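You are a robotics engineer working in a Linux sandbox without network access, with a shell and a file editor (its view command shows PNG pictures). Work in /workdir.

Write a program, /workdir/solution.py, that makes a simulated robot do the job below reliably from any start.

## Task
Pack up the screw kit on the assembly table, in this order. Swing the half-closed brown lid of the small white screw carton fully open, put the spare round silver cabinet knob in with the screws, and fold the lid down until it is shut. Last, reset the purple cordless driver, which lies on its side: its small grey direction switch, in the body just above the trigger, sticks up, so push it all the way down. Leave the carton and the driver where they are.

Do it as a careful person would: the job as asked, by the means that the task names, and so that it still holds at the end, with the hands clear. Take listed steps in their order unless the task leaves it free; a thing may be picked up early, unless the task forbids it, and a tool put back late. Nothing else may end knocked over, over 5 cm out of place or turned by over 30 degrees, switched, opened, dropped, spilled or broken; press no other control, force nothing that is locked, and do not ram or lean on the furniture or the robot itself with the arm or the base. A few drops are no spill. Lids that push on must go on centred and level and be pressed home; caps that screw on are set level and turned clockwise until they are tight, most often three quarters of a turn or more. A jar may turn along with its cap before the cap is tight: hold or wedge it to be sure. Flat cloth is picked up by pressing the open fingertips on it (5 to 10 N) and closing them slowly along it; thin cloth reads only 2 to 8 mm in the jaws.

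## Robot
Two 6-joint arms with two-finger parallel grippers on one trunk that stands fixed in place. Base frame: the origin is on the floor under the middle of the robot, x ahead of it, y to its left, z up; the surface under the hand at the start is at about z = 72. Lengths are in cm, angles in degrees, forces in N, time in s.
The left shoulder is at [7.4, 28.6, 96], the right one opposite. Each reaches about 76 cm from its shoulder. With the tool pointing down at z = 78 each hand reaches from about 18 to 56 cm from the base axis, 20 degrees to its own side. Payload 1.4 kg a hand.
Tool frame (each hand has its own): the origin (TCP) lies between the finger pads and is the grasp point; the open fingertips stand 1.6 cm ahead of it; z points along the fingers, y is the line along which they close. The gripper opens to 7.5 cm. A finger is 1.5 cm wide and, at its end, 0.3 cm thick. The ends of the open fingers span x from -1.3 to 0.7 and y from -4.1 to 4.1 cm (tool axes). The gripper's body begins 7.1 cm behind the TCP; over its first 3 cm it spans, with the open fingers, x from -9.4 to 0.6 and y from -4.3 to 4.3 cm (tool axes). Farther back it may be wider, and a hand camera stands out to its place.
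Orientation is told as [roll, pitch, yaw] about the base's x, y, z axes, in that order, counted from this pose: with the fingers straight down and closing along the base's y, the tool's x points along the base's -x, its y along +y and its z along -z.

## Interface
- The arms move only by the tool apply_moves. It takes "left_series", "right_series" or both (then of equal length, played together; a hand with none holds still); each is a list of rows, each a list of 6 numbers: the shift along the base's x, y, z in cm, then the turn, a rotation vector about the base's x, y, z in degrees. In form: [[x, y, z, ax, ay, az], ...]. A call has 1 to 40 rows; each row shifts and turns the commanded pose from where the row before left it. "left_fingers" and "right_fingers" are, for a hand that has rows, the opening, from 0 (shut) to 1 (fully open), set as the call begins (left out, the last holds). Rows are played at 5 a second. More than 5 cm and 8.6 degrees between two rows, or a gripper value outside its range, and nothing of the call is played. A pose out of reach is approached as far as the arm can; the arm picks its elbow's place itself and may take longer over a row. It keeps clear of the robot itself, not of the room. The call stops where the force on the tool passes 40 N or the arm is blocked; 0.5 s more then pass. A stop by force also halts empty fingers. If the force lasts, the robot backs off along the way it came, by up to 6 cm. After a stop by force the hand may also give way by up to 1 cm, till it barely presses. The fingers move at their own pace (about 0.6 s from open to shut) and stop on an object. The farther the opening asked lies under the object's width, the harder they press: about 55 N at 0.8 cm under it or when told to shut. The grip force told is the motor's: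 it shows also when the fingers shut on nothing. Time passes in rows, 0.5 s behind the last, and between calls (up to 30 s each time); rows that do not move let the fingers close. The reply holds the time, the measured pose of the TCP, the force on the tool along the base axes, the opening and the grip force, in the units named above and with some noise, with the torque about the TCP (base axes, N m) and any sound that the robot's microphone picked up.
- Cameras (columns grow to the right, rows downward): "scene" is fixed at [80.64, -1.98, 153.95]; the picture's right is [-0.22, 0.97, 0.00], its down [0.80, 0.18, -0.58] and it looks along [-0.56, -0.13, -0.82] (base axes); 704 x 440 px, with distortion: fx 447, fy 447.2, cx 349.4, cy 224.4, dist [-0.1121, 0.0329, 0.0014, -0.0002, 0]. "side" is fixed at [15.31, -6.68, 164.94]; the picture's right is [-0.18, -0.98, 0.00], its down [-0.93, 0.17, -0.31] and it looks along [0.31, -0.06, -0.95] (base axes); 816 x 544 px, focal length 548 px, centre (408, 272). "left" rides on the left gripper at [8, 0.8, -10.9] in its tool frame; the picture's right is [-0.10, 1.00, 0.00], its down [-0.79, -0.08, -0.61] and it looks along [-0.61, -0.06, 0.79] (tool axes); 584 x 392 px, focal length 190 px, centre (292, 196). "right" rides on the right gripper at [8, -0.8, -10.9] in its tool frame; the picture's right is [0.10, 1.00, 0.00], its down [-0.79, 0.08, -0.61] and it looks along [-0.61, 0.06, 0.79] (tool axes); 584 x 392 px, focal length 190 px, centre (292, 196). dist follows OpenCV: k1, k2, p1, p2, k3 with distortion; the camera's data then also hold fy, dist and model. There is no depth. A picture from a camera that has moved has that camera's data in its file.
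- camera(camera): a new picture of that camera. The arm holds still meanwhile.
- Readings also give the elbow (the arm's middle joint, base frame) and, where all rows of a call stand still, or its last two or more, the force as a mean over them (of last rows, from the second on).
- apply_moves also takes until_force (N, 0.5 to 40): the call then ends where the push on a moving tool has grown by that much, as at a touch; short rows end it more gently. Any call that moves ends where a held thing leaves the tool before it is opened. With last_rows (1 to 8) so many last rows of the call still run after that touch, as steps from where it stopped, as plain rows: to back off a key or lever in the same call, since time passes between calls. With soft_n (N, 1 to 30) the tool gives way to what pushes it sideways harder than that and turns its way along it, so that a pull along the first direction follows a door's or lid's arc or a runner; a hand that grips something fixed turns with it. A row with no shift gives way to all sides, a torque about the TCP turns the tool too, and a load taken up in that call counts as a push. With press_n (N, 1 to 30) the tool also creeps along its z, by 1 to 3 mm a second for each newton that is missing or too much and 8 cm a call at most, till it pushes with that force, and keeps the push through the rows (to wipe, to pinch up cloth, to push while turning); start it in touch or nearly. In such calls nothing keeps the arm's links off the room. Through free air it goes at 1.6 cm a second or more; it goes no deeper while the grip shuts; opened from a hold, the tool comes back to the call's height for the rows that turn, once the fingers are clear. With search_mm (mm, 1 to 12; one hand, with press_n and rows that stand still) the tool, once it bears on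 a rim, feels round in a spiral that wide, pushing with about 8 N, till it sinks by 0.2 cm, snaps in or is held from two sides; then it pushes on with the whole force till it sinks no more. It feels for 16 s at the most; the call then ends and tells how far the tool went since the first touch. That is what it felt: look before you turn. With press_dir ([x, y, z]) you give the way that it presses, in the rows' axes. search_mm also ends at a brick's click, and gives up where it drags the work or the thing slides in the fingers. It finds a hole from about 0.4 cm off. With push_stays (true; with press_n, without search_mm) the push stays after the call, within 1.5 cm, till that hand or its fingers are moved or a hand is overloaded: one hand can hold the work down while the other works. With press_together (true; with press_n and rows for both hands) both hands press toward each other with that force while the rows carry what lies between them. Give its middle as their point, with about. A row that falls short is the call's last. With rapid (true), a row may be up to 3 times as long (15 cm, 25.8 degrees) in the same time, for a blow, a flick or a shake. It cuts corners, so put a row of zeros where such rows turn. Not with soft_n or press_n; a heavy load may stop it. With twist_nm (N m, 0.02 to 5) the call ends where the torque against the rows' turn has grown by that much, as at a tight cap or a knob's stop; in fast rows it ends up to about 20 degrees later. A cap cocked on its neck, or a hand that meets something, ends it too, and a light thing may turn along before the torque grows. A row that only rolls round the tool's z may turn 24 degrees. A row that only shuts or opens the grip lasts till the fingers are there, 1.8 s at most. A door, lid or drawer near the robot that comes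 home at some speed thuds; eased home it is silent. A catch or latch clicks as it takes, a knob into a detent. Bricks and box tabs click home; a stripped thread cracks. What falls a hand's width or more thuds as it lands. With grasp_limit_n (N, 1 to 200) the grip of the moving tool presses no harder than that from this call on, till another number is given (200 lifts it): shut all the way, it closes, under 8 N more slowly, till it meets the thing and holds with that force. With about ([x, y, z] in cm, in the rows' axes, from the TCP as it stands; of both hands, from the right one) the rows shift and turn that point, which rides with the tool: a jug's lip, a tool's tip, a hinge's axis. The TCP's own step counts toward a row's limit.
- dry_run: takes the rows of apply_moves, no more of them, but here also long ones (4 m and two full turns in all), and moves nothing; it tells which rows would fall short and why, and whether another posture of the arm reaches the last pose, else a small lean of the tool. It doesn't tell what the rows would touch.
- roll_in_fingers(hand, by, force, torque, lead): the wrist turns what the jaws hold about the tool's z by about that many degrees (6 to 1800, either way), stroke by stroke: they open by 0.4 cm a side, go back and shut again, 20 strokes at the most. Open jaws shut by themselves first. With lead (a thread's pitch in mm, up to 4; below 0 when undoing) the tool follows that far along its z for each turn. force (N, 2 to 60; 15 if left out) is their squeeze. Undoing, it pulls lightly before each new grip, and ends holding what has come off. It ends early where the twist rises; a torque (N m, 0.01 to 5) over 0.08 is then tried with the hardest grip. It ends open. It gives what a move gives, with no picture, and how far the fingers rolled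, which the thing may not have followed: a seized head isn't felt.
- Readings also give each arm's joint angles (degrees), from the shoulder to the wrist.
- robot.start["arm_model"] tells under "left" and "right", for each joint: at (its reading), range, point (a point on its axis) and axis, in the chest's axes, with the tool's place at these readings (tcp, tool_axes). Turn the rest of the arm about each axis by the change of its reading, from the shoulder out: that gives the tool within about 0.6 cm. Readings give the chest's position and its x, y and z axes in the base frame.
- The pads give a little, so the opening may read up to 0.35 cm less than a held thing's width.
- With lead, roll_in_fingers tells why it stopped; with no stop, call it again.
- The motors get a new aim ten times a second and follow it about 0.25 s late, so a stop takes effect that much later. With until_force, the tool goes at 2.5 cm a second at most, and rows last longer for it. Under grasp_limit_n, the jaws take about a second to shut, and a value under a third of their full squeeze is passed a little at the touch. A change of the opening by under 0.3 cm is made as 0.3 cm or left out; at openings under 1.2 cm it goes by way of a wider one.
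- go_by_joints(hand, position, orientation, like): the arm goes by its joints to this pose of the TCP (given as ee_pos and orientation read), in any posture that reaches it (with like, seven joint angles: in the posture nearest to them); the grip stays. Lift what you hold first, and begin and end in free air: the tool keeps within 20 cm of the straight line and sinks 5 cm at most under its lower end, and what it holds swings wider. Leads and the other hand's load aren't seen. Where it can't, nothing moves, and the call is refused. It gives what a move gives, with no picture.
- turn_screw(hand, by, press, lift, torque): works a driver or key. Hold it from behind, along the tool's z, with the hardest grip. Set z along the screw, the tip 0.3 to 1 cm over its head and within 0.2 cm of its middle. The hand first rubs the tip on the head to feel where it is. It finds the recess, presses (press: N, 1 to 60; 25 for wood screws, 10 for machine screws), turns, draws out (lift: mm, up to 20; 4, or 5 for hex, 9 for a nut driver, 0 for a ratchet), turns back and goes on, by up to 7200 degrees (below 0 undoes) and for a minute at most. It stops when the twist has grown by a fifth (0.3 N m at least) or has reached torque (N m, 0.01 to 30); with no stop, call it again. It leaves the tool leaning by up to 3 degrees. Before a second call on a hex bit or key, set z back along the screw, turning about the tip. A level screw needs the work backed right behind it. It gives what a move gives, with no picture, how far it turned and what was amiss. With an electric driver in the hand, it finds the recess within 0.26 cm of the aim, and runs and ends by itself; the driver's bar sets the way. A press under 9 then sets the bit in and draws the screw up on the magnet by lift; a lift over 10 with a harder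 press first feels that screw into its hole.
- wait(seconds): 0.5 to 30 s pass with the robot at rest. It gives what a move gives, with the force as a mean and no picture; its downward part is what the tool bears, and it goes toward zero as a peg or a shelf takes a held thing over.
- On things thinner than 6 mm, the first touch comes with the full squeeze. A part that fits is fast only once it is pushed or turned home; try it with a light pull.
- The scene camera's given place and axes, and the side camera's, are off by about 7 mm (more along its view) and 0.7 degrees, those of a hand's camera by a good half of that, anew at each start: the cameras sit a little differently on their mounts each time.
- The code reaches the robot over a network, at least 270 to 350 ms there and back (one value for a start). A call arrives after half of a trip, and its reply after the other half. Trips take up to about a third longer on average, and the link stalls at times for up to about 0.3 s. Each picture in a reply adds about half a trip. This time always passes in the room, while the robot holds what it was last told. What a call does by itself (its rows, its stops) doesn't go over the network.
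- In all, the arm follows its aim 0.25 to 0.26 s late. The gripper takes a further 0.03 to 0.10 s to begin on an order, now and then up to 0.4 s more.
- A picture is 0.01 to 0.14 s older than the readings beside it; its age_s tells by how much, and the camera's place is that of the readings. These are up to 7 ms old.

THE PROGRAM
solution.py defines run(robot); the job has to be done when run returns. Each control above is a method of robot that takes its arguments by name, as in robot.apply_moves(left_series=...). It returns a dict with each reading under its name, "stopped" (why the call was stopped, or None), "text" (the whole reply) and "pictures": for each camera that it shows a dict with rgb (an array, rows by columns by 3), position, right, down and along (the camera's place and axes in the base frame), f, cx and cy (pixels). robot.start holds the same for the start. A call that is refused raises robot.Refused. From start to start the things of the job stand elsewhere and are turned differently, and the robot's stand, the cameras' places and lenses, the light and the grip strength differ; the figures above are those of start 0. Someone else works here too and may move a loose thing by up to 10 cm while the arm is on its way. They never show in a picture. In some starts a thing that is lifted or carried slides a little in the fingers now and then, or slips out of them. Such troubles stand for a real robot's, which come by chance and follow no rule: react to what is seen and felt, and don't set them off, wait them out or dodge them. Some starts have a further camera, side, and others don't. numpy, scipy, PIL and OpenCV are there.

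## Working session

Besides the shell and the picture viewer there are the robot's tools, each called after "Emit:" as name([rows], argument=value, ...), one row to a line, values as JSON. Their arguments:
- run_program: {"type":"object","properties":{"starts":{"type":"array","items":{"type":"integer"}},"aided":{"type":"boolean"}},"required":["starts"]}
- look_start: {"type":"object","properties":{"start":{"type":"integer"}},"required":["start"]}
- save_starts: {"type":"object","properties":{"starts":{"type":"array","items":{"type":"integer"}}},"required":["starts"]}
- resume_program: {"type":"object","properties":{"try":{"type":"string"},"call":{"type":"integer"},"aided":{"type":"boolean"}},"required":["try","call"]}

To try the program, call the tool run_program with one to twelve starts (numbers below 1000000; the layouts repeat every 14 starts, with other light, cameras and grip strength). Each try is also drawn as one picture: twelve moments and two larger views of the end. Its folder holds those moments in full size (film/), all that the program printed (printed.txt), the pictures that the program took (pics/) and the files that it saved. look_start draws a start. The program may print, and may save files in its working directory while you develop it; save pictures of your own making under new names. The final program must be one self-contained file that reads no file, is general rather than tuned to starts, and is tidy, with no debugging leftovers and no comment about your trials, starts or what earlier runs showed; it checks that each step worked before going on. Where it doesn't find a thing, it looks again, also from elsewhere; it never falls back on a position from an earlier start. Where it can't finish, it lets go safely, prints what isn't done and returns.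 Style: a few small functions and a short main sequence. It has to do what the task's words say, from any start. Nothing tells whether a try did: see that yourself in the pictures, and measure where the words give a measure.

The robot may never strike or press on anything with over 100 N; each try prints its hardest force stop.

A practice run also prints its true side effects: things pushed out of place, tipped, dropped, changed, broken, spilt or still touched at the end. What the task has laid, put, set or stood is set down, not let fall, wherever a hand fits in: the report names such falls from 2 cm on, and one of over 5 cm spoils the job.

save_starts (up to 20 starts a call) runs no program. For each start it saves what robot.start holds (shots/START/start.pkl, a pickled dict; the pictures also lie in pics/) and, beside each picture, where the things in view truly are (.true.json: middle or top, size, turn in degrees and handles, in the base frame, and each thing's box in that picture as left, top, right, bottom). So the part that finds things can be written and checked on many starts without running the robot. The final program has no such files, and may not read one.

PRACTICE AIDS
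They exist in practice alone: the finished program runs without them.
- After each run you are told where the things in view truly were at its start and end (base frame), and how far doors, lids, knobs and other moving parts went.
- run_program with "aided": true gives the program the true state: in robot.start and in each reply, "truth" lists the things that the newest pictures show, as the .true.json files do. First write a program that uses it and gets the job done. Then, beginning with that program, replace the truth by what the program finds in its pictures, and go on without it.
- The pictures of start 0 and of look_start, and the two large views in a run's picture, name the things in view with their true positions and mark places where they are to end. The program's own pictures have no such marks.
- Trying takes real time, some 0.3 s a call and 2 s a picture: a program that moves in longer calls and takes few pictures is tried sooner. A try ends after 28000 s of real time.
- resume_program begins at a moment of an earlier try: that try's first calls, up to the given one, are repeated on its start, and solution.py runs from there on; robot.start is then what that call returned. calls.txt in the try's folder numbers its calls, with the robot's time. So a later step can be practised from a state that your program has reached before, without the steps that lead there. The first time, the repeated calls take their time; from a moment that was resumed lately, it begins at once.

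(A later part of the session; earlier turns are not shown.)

View /workdir/runs/082_start275/film.png

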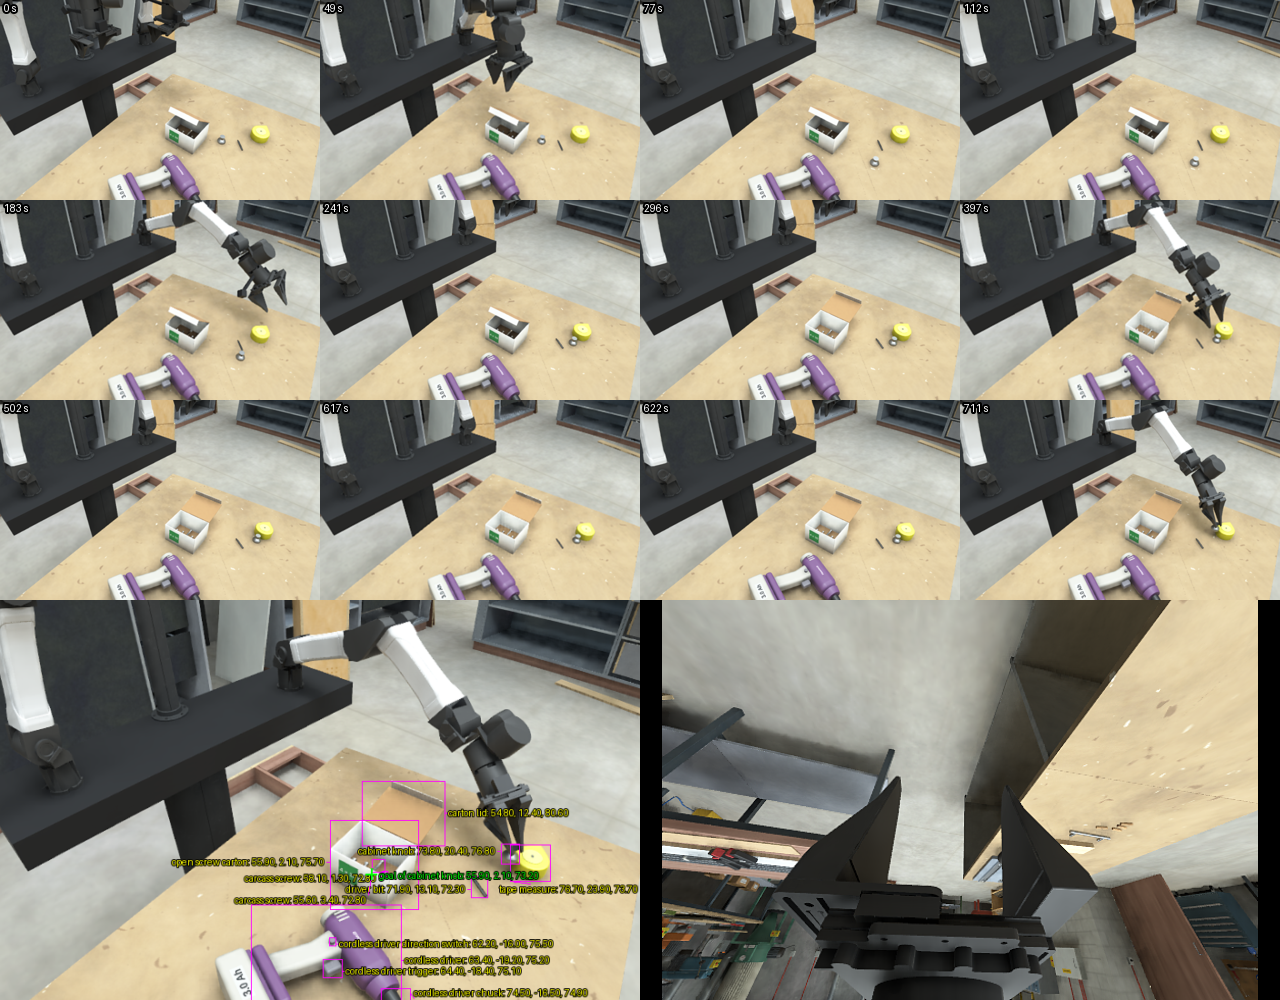

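```bash
cd /workdir && ls && wc -l src/* && cat build.sh && cat src/h_steps.py
```

```text
build.sh
final_v1.py
final_v2.py
final_v3.py
final_v4.py
pics
runs
shots
solution.py
src
start0
tools
view
   50 src/a_geom.py
  144 src/b_model.py
  232 src/c_arm.py
  230 src/d_see.py
   44 src/e_eyes.py
  175 src/f_things.py
  170 src/g_bench.py
  484 src/h_steps.py
  249 src/t_dbg.py
 1778 total
#!/bin/sh
cd /workdir
if [ "$1" = final ]; then cat src/[a-s]_*.py > solution.py; else cat src/[a-t]_*.py > solution.py; fi
python3 -c "import solution" && wc -l solution.py


# ---------------------------------------------------------------- the lid

LID_BEHIND = 152  # Beyond this angle no finger gets behind the lid.


def sweeping(bench, target):
    """The course on which the shut fingers get behind the lid and push it round to an angle."""
    carton = bench.carton.pose
    now, sign = carton[4], 1 if target == LID_OPEN else -1
    arc = np.linspace(now - 22 * sign, target, 4 + int(abs(target - now) / 15))
    # While the lid overhangs the fingers they rise with its edge, or they would drag the carton.
    # When it is open they keep nearer to the hinge, or they would lift it again by its flap.
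    overhang = sign * polar(arc)[1]
    radii = 7.7 + 1.3 * np.maximum(overhang, 0) ** 2 + 0.7 * (sign > 0) * np.minimum(overhang, 0)
    way = [(12.5, now - 26 if sign > 0 else min(now + 36, 178)), (9.7, now - 26 * sign), *zip(radii, arc)]
    pushing = about(Z, carton[3]) @ X * -sign

    def course(arm):
        axes = arm.attitudes(carton[:3])
        merit = -(norm(axes[:, :2, 2] - 0.3 * pushing[:2]) / 0.4) ** 2
        merit += 3 * np.minimum(axes[:, :, 0] @ pushing + 0.3, 0)
        stages = []
        for at, (radius, angle) in enumerate(way):
            lid = now if at == 0 else np.clip(angle + 45 * sign, 0, LID_OPEN)
            stages.append(Stage(on_arc(carton, radius, angle) - lowest_corner(axes), axes,
                                balls(0, 0 if at == 0 else 2.5), bench.parts_with_lid(lid)))
        clear = stages[-1].tip + 4 * Z - 2 * axes[:, :, 2] - 1.5 * (sign > 0) * pushing
        return merit, stages + [stages[-1]._replace(tip=clear)]
    return course


def sweep_lid(bench, target, depth=0.0):
    """Push the lid round to an angle, aiming some depth lower at the end. Returns its angle as seen."""
    what = "push the lid round"
    arm, poses = bench.plan(sweeping(bench, target), what)
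    bench.inspect(arm, bench.carton, poses[0][1])
    arm, poses = bench.plan(sweeping(bench, target), what, arm)
    (first, axes), (last, _), (clear, _) = poses[0], poses[-2], poses[-1]
    bench.go(arm, (first - 2 * axes[:, 2], axes), 0)
    arm.settle(poses[0], 0.5)
    if arm.move(poses[1:-3] + [(last + 2 * Z, axes)], 1.2) and arm.move([(last + 0.8 * Z, axes)], 0.6):
        arm.move([(last - depth * Z, axes)], 0.4, rest=2)
    arm.withdraw(0.4 * (clear - last), 0.6 * (clear - last))
    return bench.lid_angle(arm, target)


def pinching(bench):
    """The course on which the fingers take the open lid by its flap and swing it partly up."""
    carton = bench.carton.pose
    side, lean, along, end, lag = grid((0, 180), range(-50, 51, 5), (-3, 0, 3), (120, 128, 136, 144), (0, 6, 12)).T
    hinge = about(Z, carton[3]) @ Y

    def pose(share, back=0.0):
        angle = carton[4] + share * (end - carton[4])
        swing = about(hinge, 180 - angle + lag * (1 - 2 * share))
        upright = about(Z, carton[3] + 90) @ about(Y, lean) @ about(Z, side) @ DOWN
        axes = swing @ upright
        lowest = (swing @ lowest_corner(upright)[..., None])[..., 0]
        return on_arc(carton, FLAP_RADIUS, angle - 4, along) - lowest - back * axes[:, :, 2], axes

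    def course(arm):
        around = bench.parts(bench.carton) + stand(BOX, carton)
        stages = [Stage(*pose(0, 3.5), balls(3.5), bench.parts()), Stage(*pose(0), balls(3.5, 2.5), bench.parts())]
        stages += [Stage(*pose(share), balls(0), around) for share in (0.2, 0.4, 0.6, 0.8, 1)]
        merit = -(lean / 35) ** 2 - abs(along) / 10 - ((end - 120) / 16) ** 2 - (lag / 9) ** 2
        return merit, stages + [Stage(*pose(1, 3.5), balls(3), around)]
    return course


def raise_lid(bench):
    """Swing the open lid up far enough for a finger to get behind it."""
    what = "take the lid by its flap"
    arm, poses = bench.plan(pinching(bench), what)
    bench.inspect(arm, bench.carton, poses[0][1])
    arm, poses = bench.plan(pinching(bench), what, arm)
    bench.go(arm, poses[0], 3.5)
    arm.move([((poses[0][0] + poses[1][0]) / 2, poses[1][1])], 1)
    arm.settle(poses[1], 0.3, 2)
    arm.grip(0, 5)
    arm.move(poses[2:-1], 1)
    arm.grip(3)
    arm.withdraw(poses[-1][0] - poses[-2][0] + Z)
    if bench.lid_angle(arm, 130) > LID_BEHIND:
        raise Trouble("the lid did not come up with the fingers")


def push_lid_home(bench, target):
    """Push the lid to one end of its travel, again and harder until it is there or goes no farther."""
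    short = np.inf
    for depth in (0.7, 1.1, 1.5):
        before, short = short, abs(sweep_lid(bench, target, depth) - target)
        if short < (7 if target == LID_OPEN else 4) or before - 1.5 < short < 9:
            bench.carton.pose[4] = target
            return
    raise Trouble("the lid does not go all the way")


def half_shut_lid(bench):
    """Bring the lid to where it overhangs no part of the table."""
    if bench.carton.pose[4] > LID_BEHIND:
        raise_lid(bench)
    if bench.carton.pose[4] > 80:
        sweep_lid(bench, 55)


def open_lid(bench):
    """Open the lid, having first moved the knob from where the lid would hide it or bar the way."""
    if bench.knob.pose is None and bench.search(bench.knob):
        half_shut_lid(bench)
        bench.find(bench.knob)
    if knob_under_lid(bench):
        half_shut_lid(bench)
        move_knob_aside(bench)
    if bench.carton.pose[4] < LID_OPEN - 7:
        push_lid_home(bench, LID_OPEN)


def shut_lid(bench):
    if bench.carton.pose[4] > LID_BEHIND:
        raise_lid(bench)
    push_lid_home(bench, 0)


# ---------------------------------------------------------------- the knob

GRASP_GAP, NEAR_GAP = 5.2, 3.6
WIDER_THAN_SCREWS = 0.95
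SLIDE = 3.0
BRUSH = 0.3  # Where there is no other way to the knob, the hand's outline may overlap a thing by so much.
AWKWARD = -20  # A grasp that scores less may be bettered by first pushing the knob elsewhere.
COMPASS = about(Z, np.arange(0, 360, 30)) @ X


def hovering(spot, hover, axes, parts, like):
    """The merit of poses over a spot that the hand's camera has to see; like is the hand's best attitude."""
    eyes = hover + axes @ CAMERA
    covered = sum(hidden(point, eyes, parts) for point in spot + lathe(Z, 0, (0, 2.2))[::4])
    merit = -slant(axes[:, :, 2]) / 30 - (slant(spot - eyes) / 40) ** 2
    merit -= np.where((covered > 2) | (slant(axes[:, :, 2]) > 65), np.inf, 1.5 * covered)
    return merit if like is None else merit - angle_between(axes, like) / 10


def over_clutter(tips, axes, level):
    """The merit of poses for keeping the hand's body above whatever else may lie on the table."""
    return np.minimum(clearance(tips, axes, BODY, levelled(CLUTTER, level)), 0)


def grasping(knob, parts, like=None):
    """The course on which open fingers come down round the knob: its stem if upright, else its head."""
    lying = 45 < knob[4] < 135
    head, stem = knob_parts(knob)[0].corners.mean(0), about(Z, knob[3]) @ X * lying
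    spot = np.r_[head[:2], knob[2] + (0.6 if lying else 1.55)]
    things, furniture = solid(parts), levelled(FURNITURE, knob[2])

    def course(arm):
        axes = arm.attitudes(spot, 5)
        axes = axes[(np.abs(axes[:, 2, 1]) < 0.4) & (arm.slack(spot, axes) > 0)]
        tips = spot + axes @ [0.35, 0, 1] * [1, 1, 0] - lowest_corner(axes) * Z
        if not lying:  # Leaning fingers reach deeper, or they would squeeze the round head out ahead of them.
            tips += 0.55 * norm(axes[:, None, :2, 2]) * axes[:, :, 2]
        hover = tips - 5 * axes[:, :, 2]
        merit = hovering(spot, hover, axes, parts, like) - (axes[:, 2, 1] / 0.16) ** 2
        merit += over_clutter(tips, arm.twist @ axes, knob[2]) - 4 * (axes[:, :, 1] @ stem) ** 2
        stages = [Stage(tip, axes, balls(GRASP_GAP), things, -BRUSH) for tip in (hover, (hover + tips) / 2, tips)]
        return merit, stages + [Stage(tips, axes, balls(GRASP_GAP, 2.5), furniture)]
    return course


def sliding(ahead, knob, parts, like=None):
    """The course on which the lower of the open fingers comes down behind the knob and pushes it ahead."""
    lying = 45 < knob[4] < 135
    spot = np.r_[knob_parts(knob)[0].corners.mean(0)[:2], knob[2] + (0.8 if lying else 1.5)]
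    things, furniture = solid(parts), levelled(FURNITURE, knob[2])

    def course(arm):
        axes = arm.attitudes(spot, 5)
        axes = axes[arm.slack(spot + 3 * Z, axes) > -10]
        to_finger = -(OPENING / 2 + 0.1) * np.copysign(1, axes[:, 2, 1:2]) * axes[:, :, 1]
        first = spot - (2.3 + lying) * ahead - to_finger - lowest_corner(axes)
        last = first + (SLIDE + 1.3) * ahead
        merit = hovering(spot, first + 6 * Z, axes, parts, like) + 2 * np.abs(axes[:, :, 1] @ ahead)
        merit += over_clutter(last, arm.twist @ axes, knob[2])
        hand = balls(OPENING, 2)
        stages = [Stage(first + up * Z, axes, hand, things, -BRUSH) for up in (6, 3, 0)]
        return merit, stages + [Stage(first, axes, balls(OPENING), knob_parts(knob)),
                                Stage(last, axes, hand, furniture), Stage(last, axes, hand, things, -BRUSH)]
    return course


def bareness(view, spots):
    """How surely the view shows bare table round each of some spots."""
    return sample(view.colours["table"], view.project(spots[:, None] + lathe(Z, 0, (0, 2), (0, 4), (0, 6)))).mean(1)


def way_to_knob(bench, parts):
    """The best way to get at the knob as (score, ahead): where to push it first, or None to take it as it is."""
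    knob = bench.knob.pose
    take = plan(bench.arms, grasping(knob, parts))
    options = [(take[0] if take else -np.inf, None)]
    if options[0][0] > AWKWARD:
        return options[0]
    bench.park()
    view = bench.view("scene")
    for ahead in COMPASS:
        push = plan(bench.arms, sliding(ahead, knob, parts))
        for count in range(1, 5) if push else ():
            there = knob + np.r_[count * SLIDE * ahead, 0, 0]
            if min(part.distance(there[:3] + Z) for part in except_for(parts, "table")) < 1.3:
                break
            take = plan(bench.arms, grasping(there, parts))
            if take:
                options.append((count * (push[0] - 3) + take[0] + 5 * bareness(view, there[None, :3])[0], ahead))
    return max(options, key=lambda option: option[0])


def knob_under_lid(bench):
    """Whether the open lid overhangs the knob, or makes it much harder to get at than the half-shut lid."""
    def ease(angle):
        return way_to_knob(bench, bench.parts_with_lid(angle, bench.knob))[0]

    lid = next(part for part in bench.parts_with_lid(LID_OPEN) if part.name == "lid")
    overhung = lid.distance(np.r_[bench.knob.pose[:2], lid.corners[:, 2].mean()]) < 2.5
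    return overhung or ease(LID_OPEN) < ease(45) - (8 if bench.carton.pose[4] > LID_BEHIND else 3)


def check_hold(arm):
    if arm.gap < 0.6:
        raise Trouble("the knob is not in the fingers")


def see_neighbours(bench, arm, like):
    """The fixed cameras are some way off, so the hand itself has to see what stands near the knob."""
    for thing in (bench.carton, bench.driver):
        near = min(part.distance(bench.knob.pose[:3] + 2 * Z) for part in thing.parts) < 8
        if (near and not thing.seen_by_hand) or not bench.hand_cameras[arm.name].learnt:
            bench.look(arm.name, bench.knob, bench.inspect(arm, thing, like).view)


def hover_over_knob(bench, working, what, gap):
    """Bring a hand over the knob until it sees it where expected. Returns the arm and its way from there."""
    knob = bench.knob

    def way(arm=None, like=None):
        return bench.plan(bench.afresh(working(knob.pose, bench.parts(knob), like)), what, arm)

    for _ in range(4):
        arm, poses = way()
        see_neighbours(bench, arm, poses[0][1])
        poses = way(arm)[1]
        for _ in range(3):
            bench.go(arm, poses[0], gap)
            before, axes = knob.pose, poses[0][1]
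            if not bench.look(arm.name, knob):
                eye = arm.eye
                if bench.search(knob):
                    knob.pose = None
                    raise Trouble("the knob is gone from its place")
                if norm(knob.pose[:2] - before[:2]) < 3:
                    bench.spent_eyes.append(eye)
                break
            if norm(knob.pose[:2] - before[:2]) > 4:
                break
            poses = way(arm, axes)[1]
            if angle_between(poses[0][1], axes) < 8 and norm(poses[0][0] - arm.pose[0]) < 1.8:
                return arm, poses
    raise Trouble("the knob does not stay in its place")


def slide_knob(bench, ahead):
    """Push the knob a little way in some direction."""
    arm, poses = hover_over_knob(bench, partial(sliding, ahead), "push the knob", OPENING)
    arm.approach(poses[2], -Z)
    arm.move(poses[-1:], 0.4, rest=2)
    arm.withdraw(2 * Z - ahead, 4 * Z)
    bench.knob.pose[:3] += SLIDE * ahead
    if not bench.look(arm.name, bench.knob):
        bench.find(bench.knob)


def pick_knob(bench):
    """Take the knob off the table. Returns the arm that holds it."""
    for _ in range(6):
        ahead = way_to_knob(bench, bench.parts(bench.knob))[1]
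        if ahead is None:
            break
        slide_knob(bench, ahead)
    arm, poses = hover_over_knob(bench, grasping, "take the knob", GRASP_GAP)
    arm.approach(poses[2], poses[2][1][:, 2])
    arm.grip(NEAR_GAP)  # The first closing jolts the arm's joints on, so the hand's place is set right once more.
    arm.settle(poses[2], 0.55, 2)
    arm.grip(0)
    check_hold(arm)
    tip, axes = arm.taken_at = arm.pose
    arm.held = (middle_of(bench.knob.parts) - tip) @ axes
    arm.move([(tip + 1.5 * Z, axes), (poses[0][0] + Z, axes)], 1)
    check_hold(arm)
    return arm


def set_down(bench, arm, poses):
    """Carry the knob to the first pose, lower it through the others, let go and draw back."""
    bench.go(arm, poses[0])
    arm.settle(poses[0], 0.5, 2)
    for pose in poses[1:]:
        check_hold(arm)
        arm.move([pose], 0.8, rest=1)
    arm.settle(poses[-1], 0.8, 1, leeway=1.4)  # The knob may come to rest on the screws.
    check_hold(arm)
    tip, axes = arm.pose
    arm.grip(max(arm.gap + 1, 3.6))
    bench.knob.pose = np.r_[(tip + axes @ arm.held)[:2], bench.knob.pose[2:]]
    arm.held = None
    arm.withdraw(poses[0][0] - poses[-1][0] + Z)


def laying(bench, view):
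    """The course on which the held knob is set down, as it was taken, on bare table clear of the lid."""
    x, y, yaw = grid(range(-24, 25, 2), range(-24, 25, 2), (-25, 0, 25)).T
    spots = np.r_[bench.knob.pose[:2], min(bench.knob.pose[2], TABLE + 0.5)] + np.c_[x, y, 0 * x]
    parts = except_for(bench.parts(bench.knob) + bench.parts_with_lid(LID_OPEN, bench.knob), "table")
    room = np.min([part.distance(spots + 6 * Z) for part in parts], axis=0)

    def course(arm):
        tip, axes = arm.taken_at
        swing = about(Z, arm.azimuth(spots) - arm.azimuth(tip) + yaw)
        tips, axes = spots + swing @ (tip - bench.knob.pose[:3]), swing @ axes
        merit = 6 * bareness(view, spots) + np.minimum(room, 7) / 2 - norm(spots - tip) / 10 - abs(yaw) / 50
        merit -= np.maximum(norm(spots - arm.base - TABLE * Z) - 55, 0) / 4
        hand = np.r_[balls(GRASP_GAP), [[*arm.held, 3]]]
        return merit, [Stage(tips - back * axes[:, :, 2] + 0.1 * Z, axes, hand, parts) for back in (5, 1.5, 0)]
    return course


def move_knob_aside(bench):
    bench.park()
    view = bench.view("scene")
    arm = pick_knob(bench)
    set_down(bench, arm, bench.plan(laying(bench, view), "set the knob aside", arm)[1])
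    if not bench.look(arm.name, bench.knob):
        bench.find(bench.knob)


def placing(bench):
    """The course on which the held knob goes straight down into the carton."""
    carton = bench.carton.pose
    walls = except_for(bench.parts(bench.knob), "floor", "table")

    def course(arm):
        axes, hand = arm.attitudes(carton[:3]), np.r_[balls(4), [[*arm.held, 1.8]]]
        local = (hand[:, :3] - arm.held) @ np.swapaxes(arm.twist @ axes, -1, -2) @ about(Z, carton[3]) + 2.6 * Z
        radii = np.where(local[..., 2] - hand[:, 3] < 8, hand[:, 3], -99)[..., None]
        middle = ((local + radii).max(1) + (local - radii).min(1)) / 2 * [1, 1, 0]
        tips = on_thing(carton, 2.6 * Z - middle) - axes @ arm.held
        merit = -slant(axes[:, :, 2]) / 30 - angle_between(axes, arm.pose[1]) / 90
        return merit, [Stage(tips + up * Z, axes, hand, walls) for up in (9.5, 5, 1.5, 0)]
    return course


def knob_packed(bench):
    """Whether a look into the carton, with one hand or the other, shows the knob."""
    def steep(eyes):
        return -slant(middle_of(bench.carton.parts[:5]) - eyes) / 3
    for arm in sorted(bench.arms, key=lambda arm: norm(arm.pose[0] - bench.carton.pose[:3])):
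        if plan([arm], viewing(middle_of(bench.carton.parts), 15, bench.parts())):
            view = bench.inspect(arm, bench.carton, telling=steep).view
            if bench.carton.contents(view) > WIDER_THAN_SCREWS:
                return True
    return False


def pack_knob(bench):
    if bench.knob.pose is None and bench.carton.pose[4] > 100 and knob_packed(bench):
        return
    if bench.knob.pose is None or bench.carton.pose[4] < LID_BEHIND or knob_under_lid(bench):
        open_lid(bench)
    arm, what = pick_knob(bench), "reach into the carton"
    bench.go(arm, bench.plan(placing(bench), what, arm)[1][0])
    check_hold(arm)
    if not bench.look(arm.name, bench.carton):
        bench.inspect(arm, bench.carton)
    set_down(bench, arm, bench.plan(placing(bench), what, arm)[1])
    bench.knob.pose = None
    if not knob_packed(bench) and not bench.search(bench.knob):
        raise Trouble("the knob has landed outside the carton")


# ---------------------------------------------------------------- the switch

# Where on the switch each press aims, and how hard it bears.
PRESSES = [((0, 0), 11), ((-0.25, -0.25), 16), ((0.25, 0.1), 16), ((0, -0.5), 22), ((-0.3, 0.3), 22), ((0, 0), 30)]


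def pressing(bench, aim, like=None):
    """The course on which the shut fingers come down on the switch, their straight side to the motor."""
    driver, parts = bench.driver.pose, bench.parts()
    spot, to_motor = on_thing(driver, SWITCH_FLUSH + [*aim, 0]), about(Z, driver[3]) @ Y
    beside = except_for(parts, "switch", "neck", "handle")

    def course(arm):
        axes = arm.attitudes(spot)
        real = arm.twist @ axes
        dip, bank = -real[:, 2, 0], -real[:, 2, 1]
        tips = spot - 0.75 * real[:, :, 0] - np.clip(bank, -0.2, 0.2)[:, None] * real[:, :, 1]
        merit = 10 * (real[:, :, 0] @ to_motor - 1) - ((dip - 0.12) / 0.1) ** 2 - (bank / 0.25) ** 2
        if like is not None:
            merit -= angle_between(axes, like) / 10
        return merit, [Stage(tips + 5 * Z, axes, balls(OPENING), parts),
                       Stage(tips + 2 * Z, axes, balls(0, 4), beside), Stage(tips, axes, balls(0, 6), beside)]
    return course


def switch_height(bench, arm):
    """Hover over the switch and see how far it sticks up."""
    for _ in range(3):
        hover = bench.plan(pressing(bench, (0, 0)), "press the switch", arm)[1][0]
        bench.go(arm, hover, OPENING)
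        before, sighting = bench.driver.pose, bench.look(arm.name, bench.driver)
        if not sighting:
            bench.inspect(arm, bench.driver)
        elif norm(sighting.pose[:2] - before[:2]) < 2:
            return bench.driver.switch_height(sighting.view)
    raise Trouble("the switch cannot be made out")


def reset_switch(bench):
    arm, poses = bench.plan(pressing(bench, (0, 0)), "press the switch")
    bench.inspect(arm, bench.driver, poses[0][1])
    switch_height(bench, arm)
    for aim, force in PRESSES:
        flush = bench.plan(pressing(bench, aim, arm.pose[1]), "press the switch", arm)[1][-1]
        arm.grip(0)
        arm.bear_down(flush, force)
        arm.withdraw(4 * Z)
        if switch_height(bench, arm) < 0.05:
            return
    raise Trouble("the switch does not go all the way down")


# ---------------------------------------------------------------- the job

def let_go(bench):
    """Put back whatever a hand holds, and take both hands out of the way."""
    for arm in bench.arms:
        if arm.pose[0][2] < TABLE + 11:
            arm.move([(arm.pose[0] + min(TABLE + 11 - arm.pose[0][2], 6) * Z, arm.pose[1])])
        if arm.loaded and arm.gap > 0.6:
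            tip, axes = arm.taken_at
            set_down(bench, arm, [(tip - back * axes[:, 2], axes) for back in (5, 1.5, 0)])
        elif arm.loaded:
            arm.held = bench.knob.pose = None
    bench.park()


def survey(bench):
    bench.find(*bench.things)
    bench.carton.lid_known = True


def attempt(bench, step, tries=8):
    """Do a step; after a trouble let go, look at the table anew and begin it again."""
    for number in range(tries):
        try:
            if number:
                let_go(bench)
                bench.look_anew()
            step(bench)
            return True
        except Exception as trouble:  # Whatever goes wrong, the hands still have to let go and clear.
            print(f"Trouble: {trouble}.")
    return False


def run(robot):
    bench = Bench(robot)
    to_do = {"find the things": survey, "open the lid": open_lid,
             "put the knob in": pack_knob, "shut the lid": shut_lid, "reset the switch": reset_switch}
    for name, step in list(to_do.items()):
        if not attempt(bench, step):
            break
        del to_do[name]
    attempt(bench, let_go, 1)
    print("Not done: " + ", ".join(to_do) + "." if to_do else "All done.")
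```

```bash
cd /workdir && ls runs/082_start275 && cat runs/082_start275/printed.txt && tail -80 runs/082_start275/debug.txt
```

```text
calls.txt
debug.txt
film
film.png
log.pkl
moves.pkl
pics
printed.txt
solution.py
move_knob_aside 10.6
Trouble: no hand can take the knob.
move_knob_aside 97.3
slide_knob 97.3
   grasp left gap 7.5 bank -0.87 slant 64 [-23.  87.  22.   9.  17. 111.]
slide_knob 166.8
   grasp left gap 7.5 bank -0.87 slant 64 [-20.  83.  31.   4.  17. 111.]
Trouble: something is in the left hand's way.
slide_knob 296.1
   grasp left gap 7.5 bank 0.66 slant 63 [-16.  81.  26.  11.   9. -43.]
   grasp left gap 5.2 bank 0.18 slant 60 [ -9.  82.  26.  12.  -5. -15.]
Trouble: something is in the left hand's way.
   grasp left gap 5.2 bank 0.00 slant 60 [-9. 82. 24. 13. -0. -0.]
Trouble: something is in the left hand's way.
   grasp left gap 5.2 bank 0.00 slant 60 [-9. 82. 24. 14.  0. -0.]
Trouble: something is in the left hand's way.
Trouble: the knob does not stay in its place.
   grasp left gap 5.2 bank 0.32 slant 61 [ -7.  85.  21.  15. -17. -31.]
Trouble: the left hand does not get to its place.
Trouble: the left hand does not get to its place.
Trouble: the left hand does not get to its place.
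Trouble: the left hand does not get to its place.
Trouble: the left hand does not get to its place.
Not done: put the knob in, shut the lid, reset the switch.
  #27 left knob NOT SEEN []
  #28 scene carton [ 55.9   1.8  72.3 275.7 170. ] c0.79 e0.86 err [-0.  -0.3  0.3 -0.3 -0. ]
  #28 scene driver [ 62.7 -17.   72.8 342.    0.8] c0.89 e0.87 err [ 0.5 -1.   0.8  0.   0. ]
  #28 scene knob [75.4 17.7 72.  -0.2 -0. ] c0.61 e0.96 err [-0.2  1.   0.  -0.2 -0. ]
  #29 left knob [76.  16.  73.9  0.1 -0. ] c0.66 e0.96 err [ 0.4 -0.7  1.9  0.1 -0. ]
  #30 left knob [75.9 15.9 74.1  0.  -0. ] c0.69 e1.00 err [ 0.3 -0.8  2.1  0.  -0. ]
   grasp left gap 7.5 bank 0.66 slant 63 [-16.  81.  26.  11.   9. -43.]
  #31 left knob [76.5 18.2 74.  -0.1  0. ] c0.37 e0.87 err [ 0.5 -0.7  2.  -0.1  0. ]
  #32 left knob [76.2 18.7 73.9 -0.1 -0. ] c0.50 e0.93 err [ 0.2 -0.2  1.9 -0.1 -0. ]
  #33 left knob [76.2 18.7 73.8  0.2 -0. ] c0.38 e0.95 err [ 0.2 -0.2  1.8  0.2 -0. ]
   grasp left gap 5.2 bank 0.18 slant 60 [ -9.  82.  26.  12.  -5. -15.]
Trouble: something is in the left hand's way.
let_go 412.1
  #34 scene carton [ 55.7   1.9  72.3 275.7 169.4] c0.78 e0.86 err [-0.2 -0.2  0.3 -0.3 -0.6]
  #34 scene driver [ 62.7 -17.   72.8 342.    0.8] c0.89 e0.90 err [ 0.5 -1.   0.8  0.   0. ]
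  #35 left carton [ 55.7   1.4  72.5 275.1 169.1] c0.66 e0.86 err [-0.2 -0.7  0.5 -0.9 -0.9]
pack_knob 434.4
pick_knob 434.4
  #36 left knob [76.3 18.4 73.9 -0.2  0. ] c0.45 e0.87 err [ 0.3 -0.5  1.9 -0.2  0. ]
   grasp left gap 5.2 bank 0.00 slant 60 [-9. 82. 24. 13. -0. -0.]
Trouble: something is in the left hand's way.
let_go 452.4
  #37 scene carton [ 55.7   1.9  72.4 275.7 169.4] c0.78 e0.89 err [-0.2 -0.2  0.4 -0.3 -0.6]
  #37 scene driver [ 62.7 -17.1  72.8 342.    0.8] c0.90 e0.85 err [ 0.5 -1.1  0.8  0.   0. ]
  #38 left carton [ 55.7   0.4  72.5 275.6 169.1] c0.83 e0.82 err [-0.2 -1.7  0.5 -0.4 -0.9]
pack_knob 473.4
pick_knob 473.4
  #39 left knob [76.3 18.5 73.9 -0.2  0. ] c0.43 e0.95 err [ 0.3 -0.4  1.9 -0.2  0. ]
   grasp left gap 5.2 bank 0.00 slant 60 [-9. 82. 24. 14.  0. -0.]
Trouble: something is in the left hand's way.
let_go 490.9
  #40 scene carton [ 55.6   1.8  72.3 275.8 169.3] c0.78 e0.87 err [-0.3 -0.3  0.3 -0.2 -0.7]
  #40 scene driver [ 62.7 -17.1  72.8 342.1   0.8] c0.89 e0.87 err [ 0.5 -1.1  0.8  0.1  0. ]
  #41 left carton [ 55.3   2.2  71.8 275.6 168.8] c0.70 e0.96 err [-0.6  0.1 -0.2 -0.4 -1.2]
pack_knob 510.9
pick_knob 510.9
  #42 left knob NOT SEEN []
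  #43 scene carton [ 55.6   2.   72.4 275.7 168.8] c0.79 e0.86 err [-0.3 -0.1  0.4 -0.3 -1.2]
  #43 scene driver [ 62.7 -17.   72.8 342.1   0.8] c0.89 e0.89 err [ 0.5 -1.   0.8  0.1  0. ]
  #43 scene knob [76.  19.8 72.  -0.  -0. ] c0.49 e0.88 err [-0.   0.9  0.  -0.  -0. ]
  #44 left knob NOT SEEN []
  #45 scene carton [ 55.7   2.1  72.4 275.8 168.8] c0.78 e0.88 err [-0.2 -0.   0.4 -0.2 -1.2]
  #45 scene driver [ 62.7 -17.1  72.8 342.    0.8] c0.90 e0.89 err [ 0.5 -1.1  0.8  0.   0. ]
  #45 scene knob [75.9 19.9 72.   0.1 -0. ] c0.50 e0.88 err [-0.1  1.   0.   0.1 -0. ]
  #46 left knob NOT SEEN []
  #47 scene carton [ 55.6   2.1  72.4 275.7 168.8] c0.78 e0.86 err [-0.3  0.   0.4 -0.3 -1.2]
  #47 scene driver [ 62.7 -17.1  72.8 342.    0.8] c0.89 e0.90 err [ 0.5 -1.1  0.8  0.   0. ]
  #47 scene knob [76.  19.6 72.   0.1 -0. ] c0.50 e0.88 err [-0.1  0.9  0.   0.1 -0. ]
  #48 left knob NOT SEEN []
  #49 scene carton [ 55.7   2.   72.4 275.8 168.8] c0.78 e0.89 err [-0.2 -0.1  0.4 -0.2 -1.2]
  #49 scene driver [ 62.7 -17.1  72.8 342.    0.8] c0.90 e0.85 err [ 0.5 -1.1  0.8  0.   0. ]
  #49 scene knob [76.  19.7 72.   0.1 -0. ] c0.48 e0.83 err [-0.1  1.   0.   0.1 -0. ]
Trouble: the knob does not stay in its place.
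let_go 619.6
  #50 scene carton [ 55.7   2.   72.4 275.8 169.2] c0.78 e0.87 err [-0.2 -0.1  0.4 -0.2 -0.8]
  #50 scene driver [ 62.7 -17.1  72.7 342.    0.8] c0.90 e0.91 err [ 0.5 -1.1  0.7  0.   0. ]
  #51 left carton [ 55.9   1.1  73.  277.1 168. ] c0.62 e0.79 err [-0.  -1.   1.   1.1 -2. ]
pack_knob 631.0
pick_knob 631.0
  #52 left knob [76.6 18.2 73.7  0.1  0. ] c0.38 e0.83 err [ 0.5 -0.5  1.7  0.1  0. ]
   grasp left gap 5.2 bank 0.32 slant 61 [ -7.  85.  21.  15. -17. -31.]
   hold 1.59
   hold 1.55
   hold 1.55
  #53 left carton [ 56.    0.4  72.9 277.3 168. ] c0.78 e0.83 err [ 0.1 -1.7  0.9  1.3 -2. ]
set_down 676.6
Trouble: the left hand does not get to its place.
let_go 682.9
set_down 682.9
Trouble: the left hand does not get to its place.
let_go 690.8
set_down 692.2
Trouble: the left hand does not get to its place.
let_go 697.1
set_down 698.5
Trouble: the left hand does not get to its place.
let_go 704.0
set_down 705.4
Trouble: the left hand does not get to its place.
Not done: put the knob in, shut the lid, reset the switch.
```

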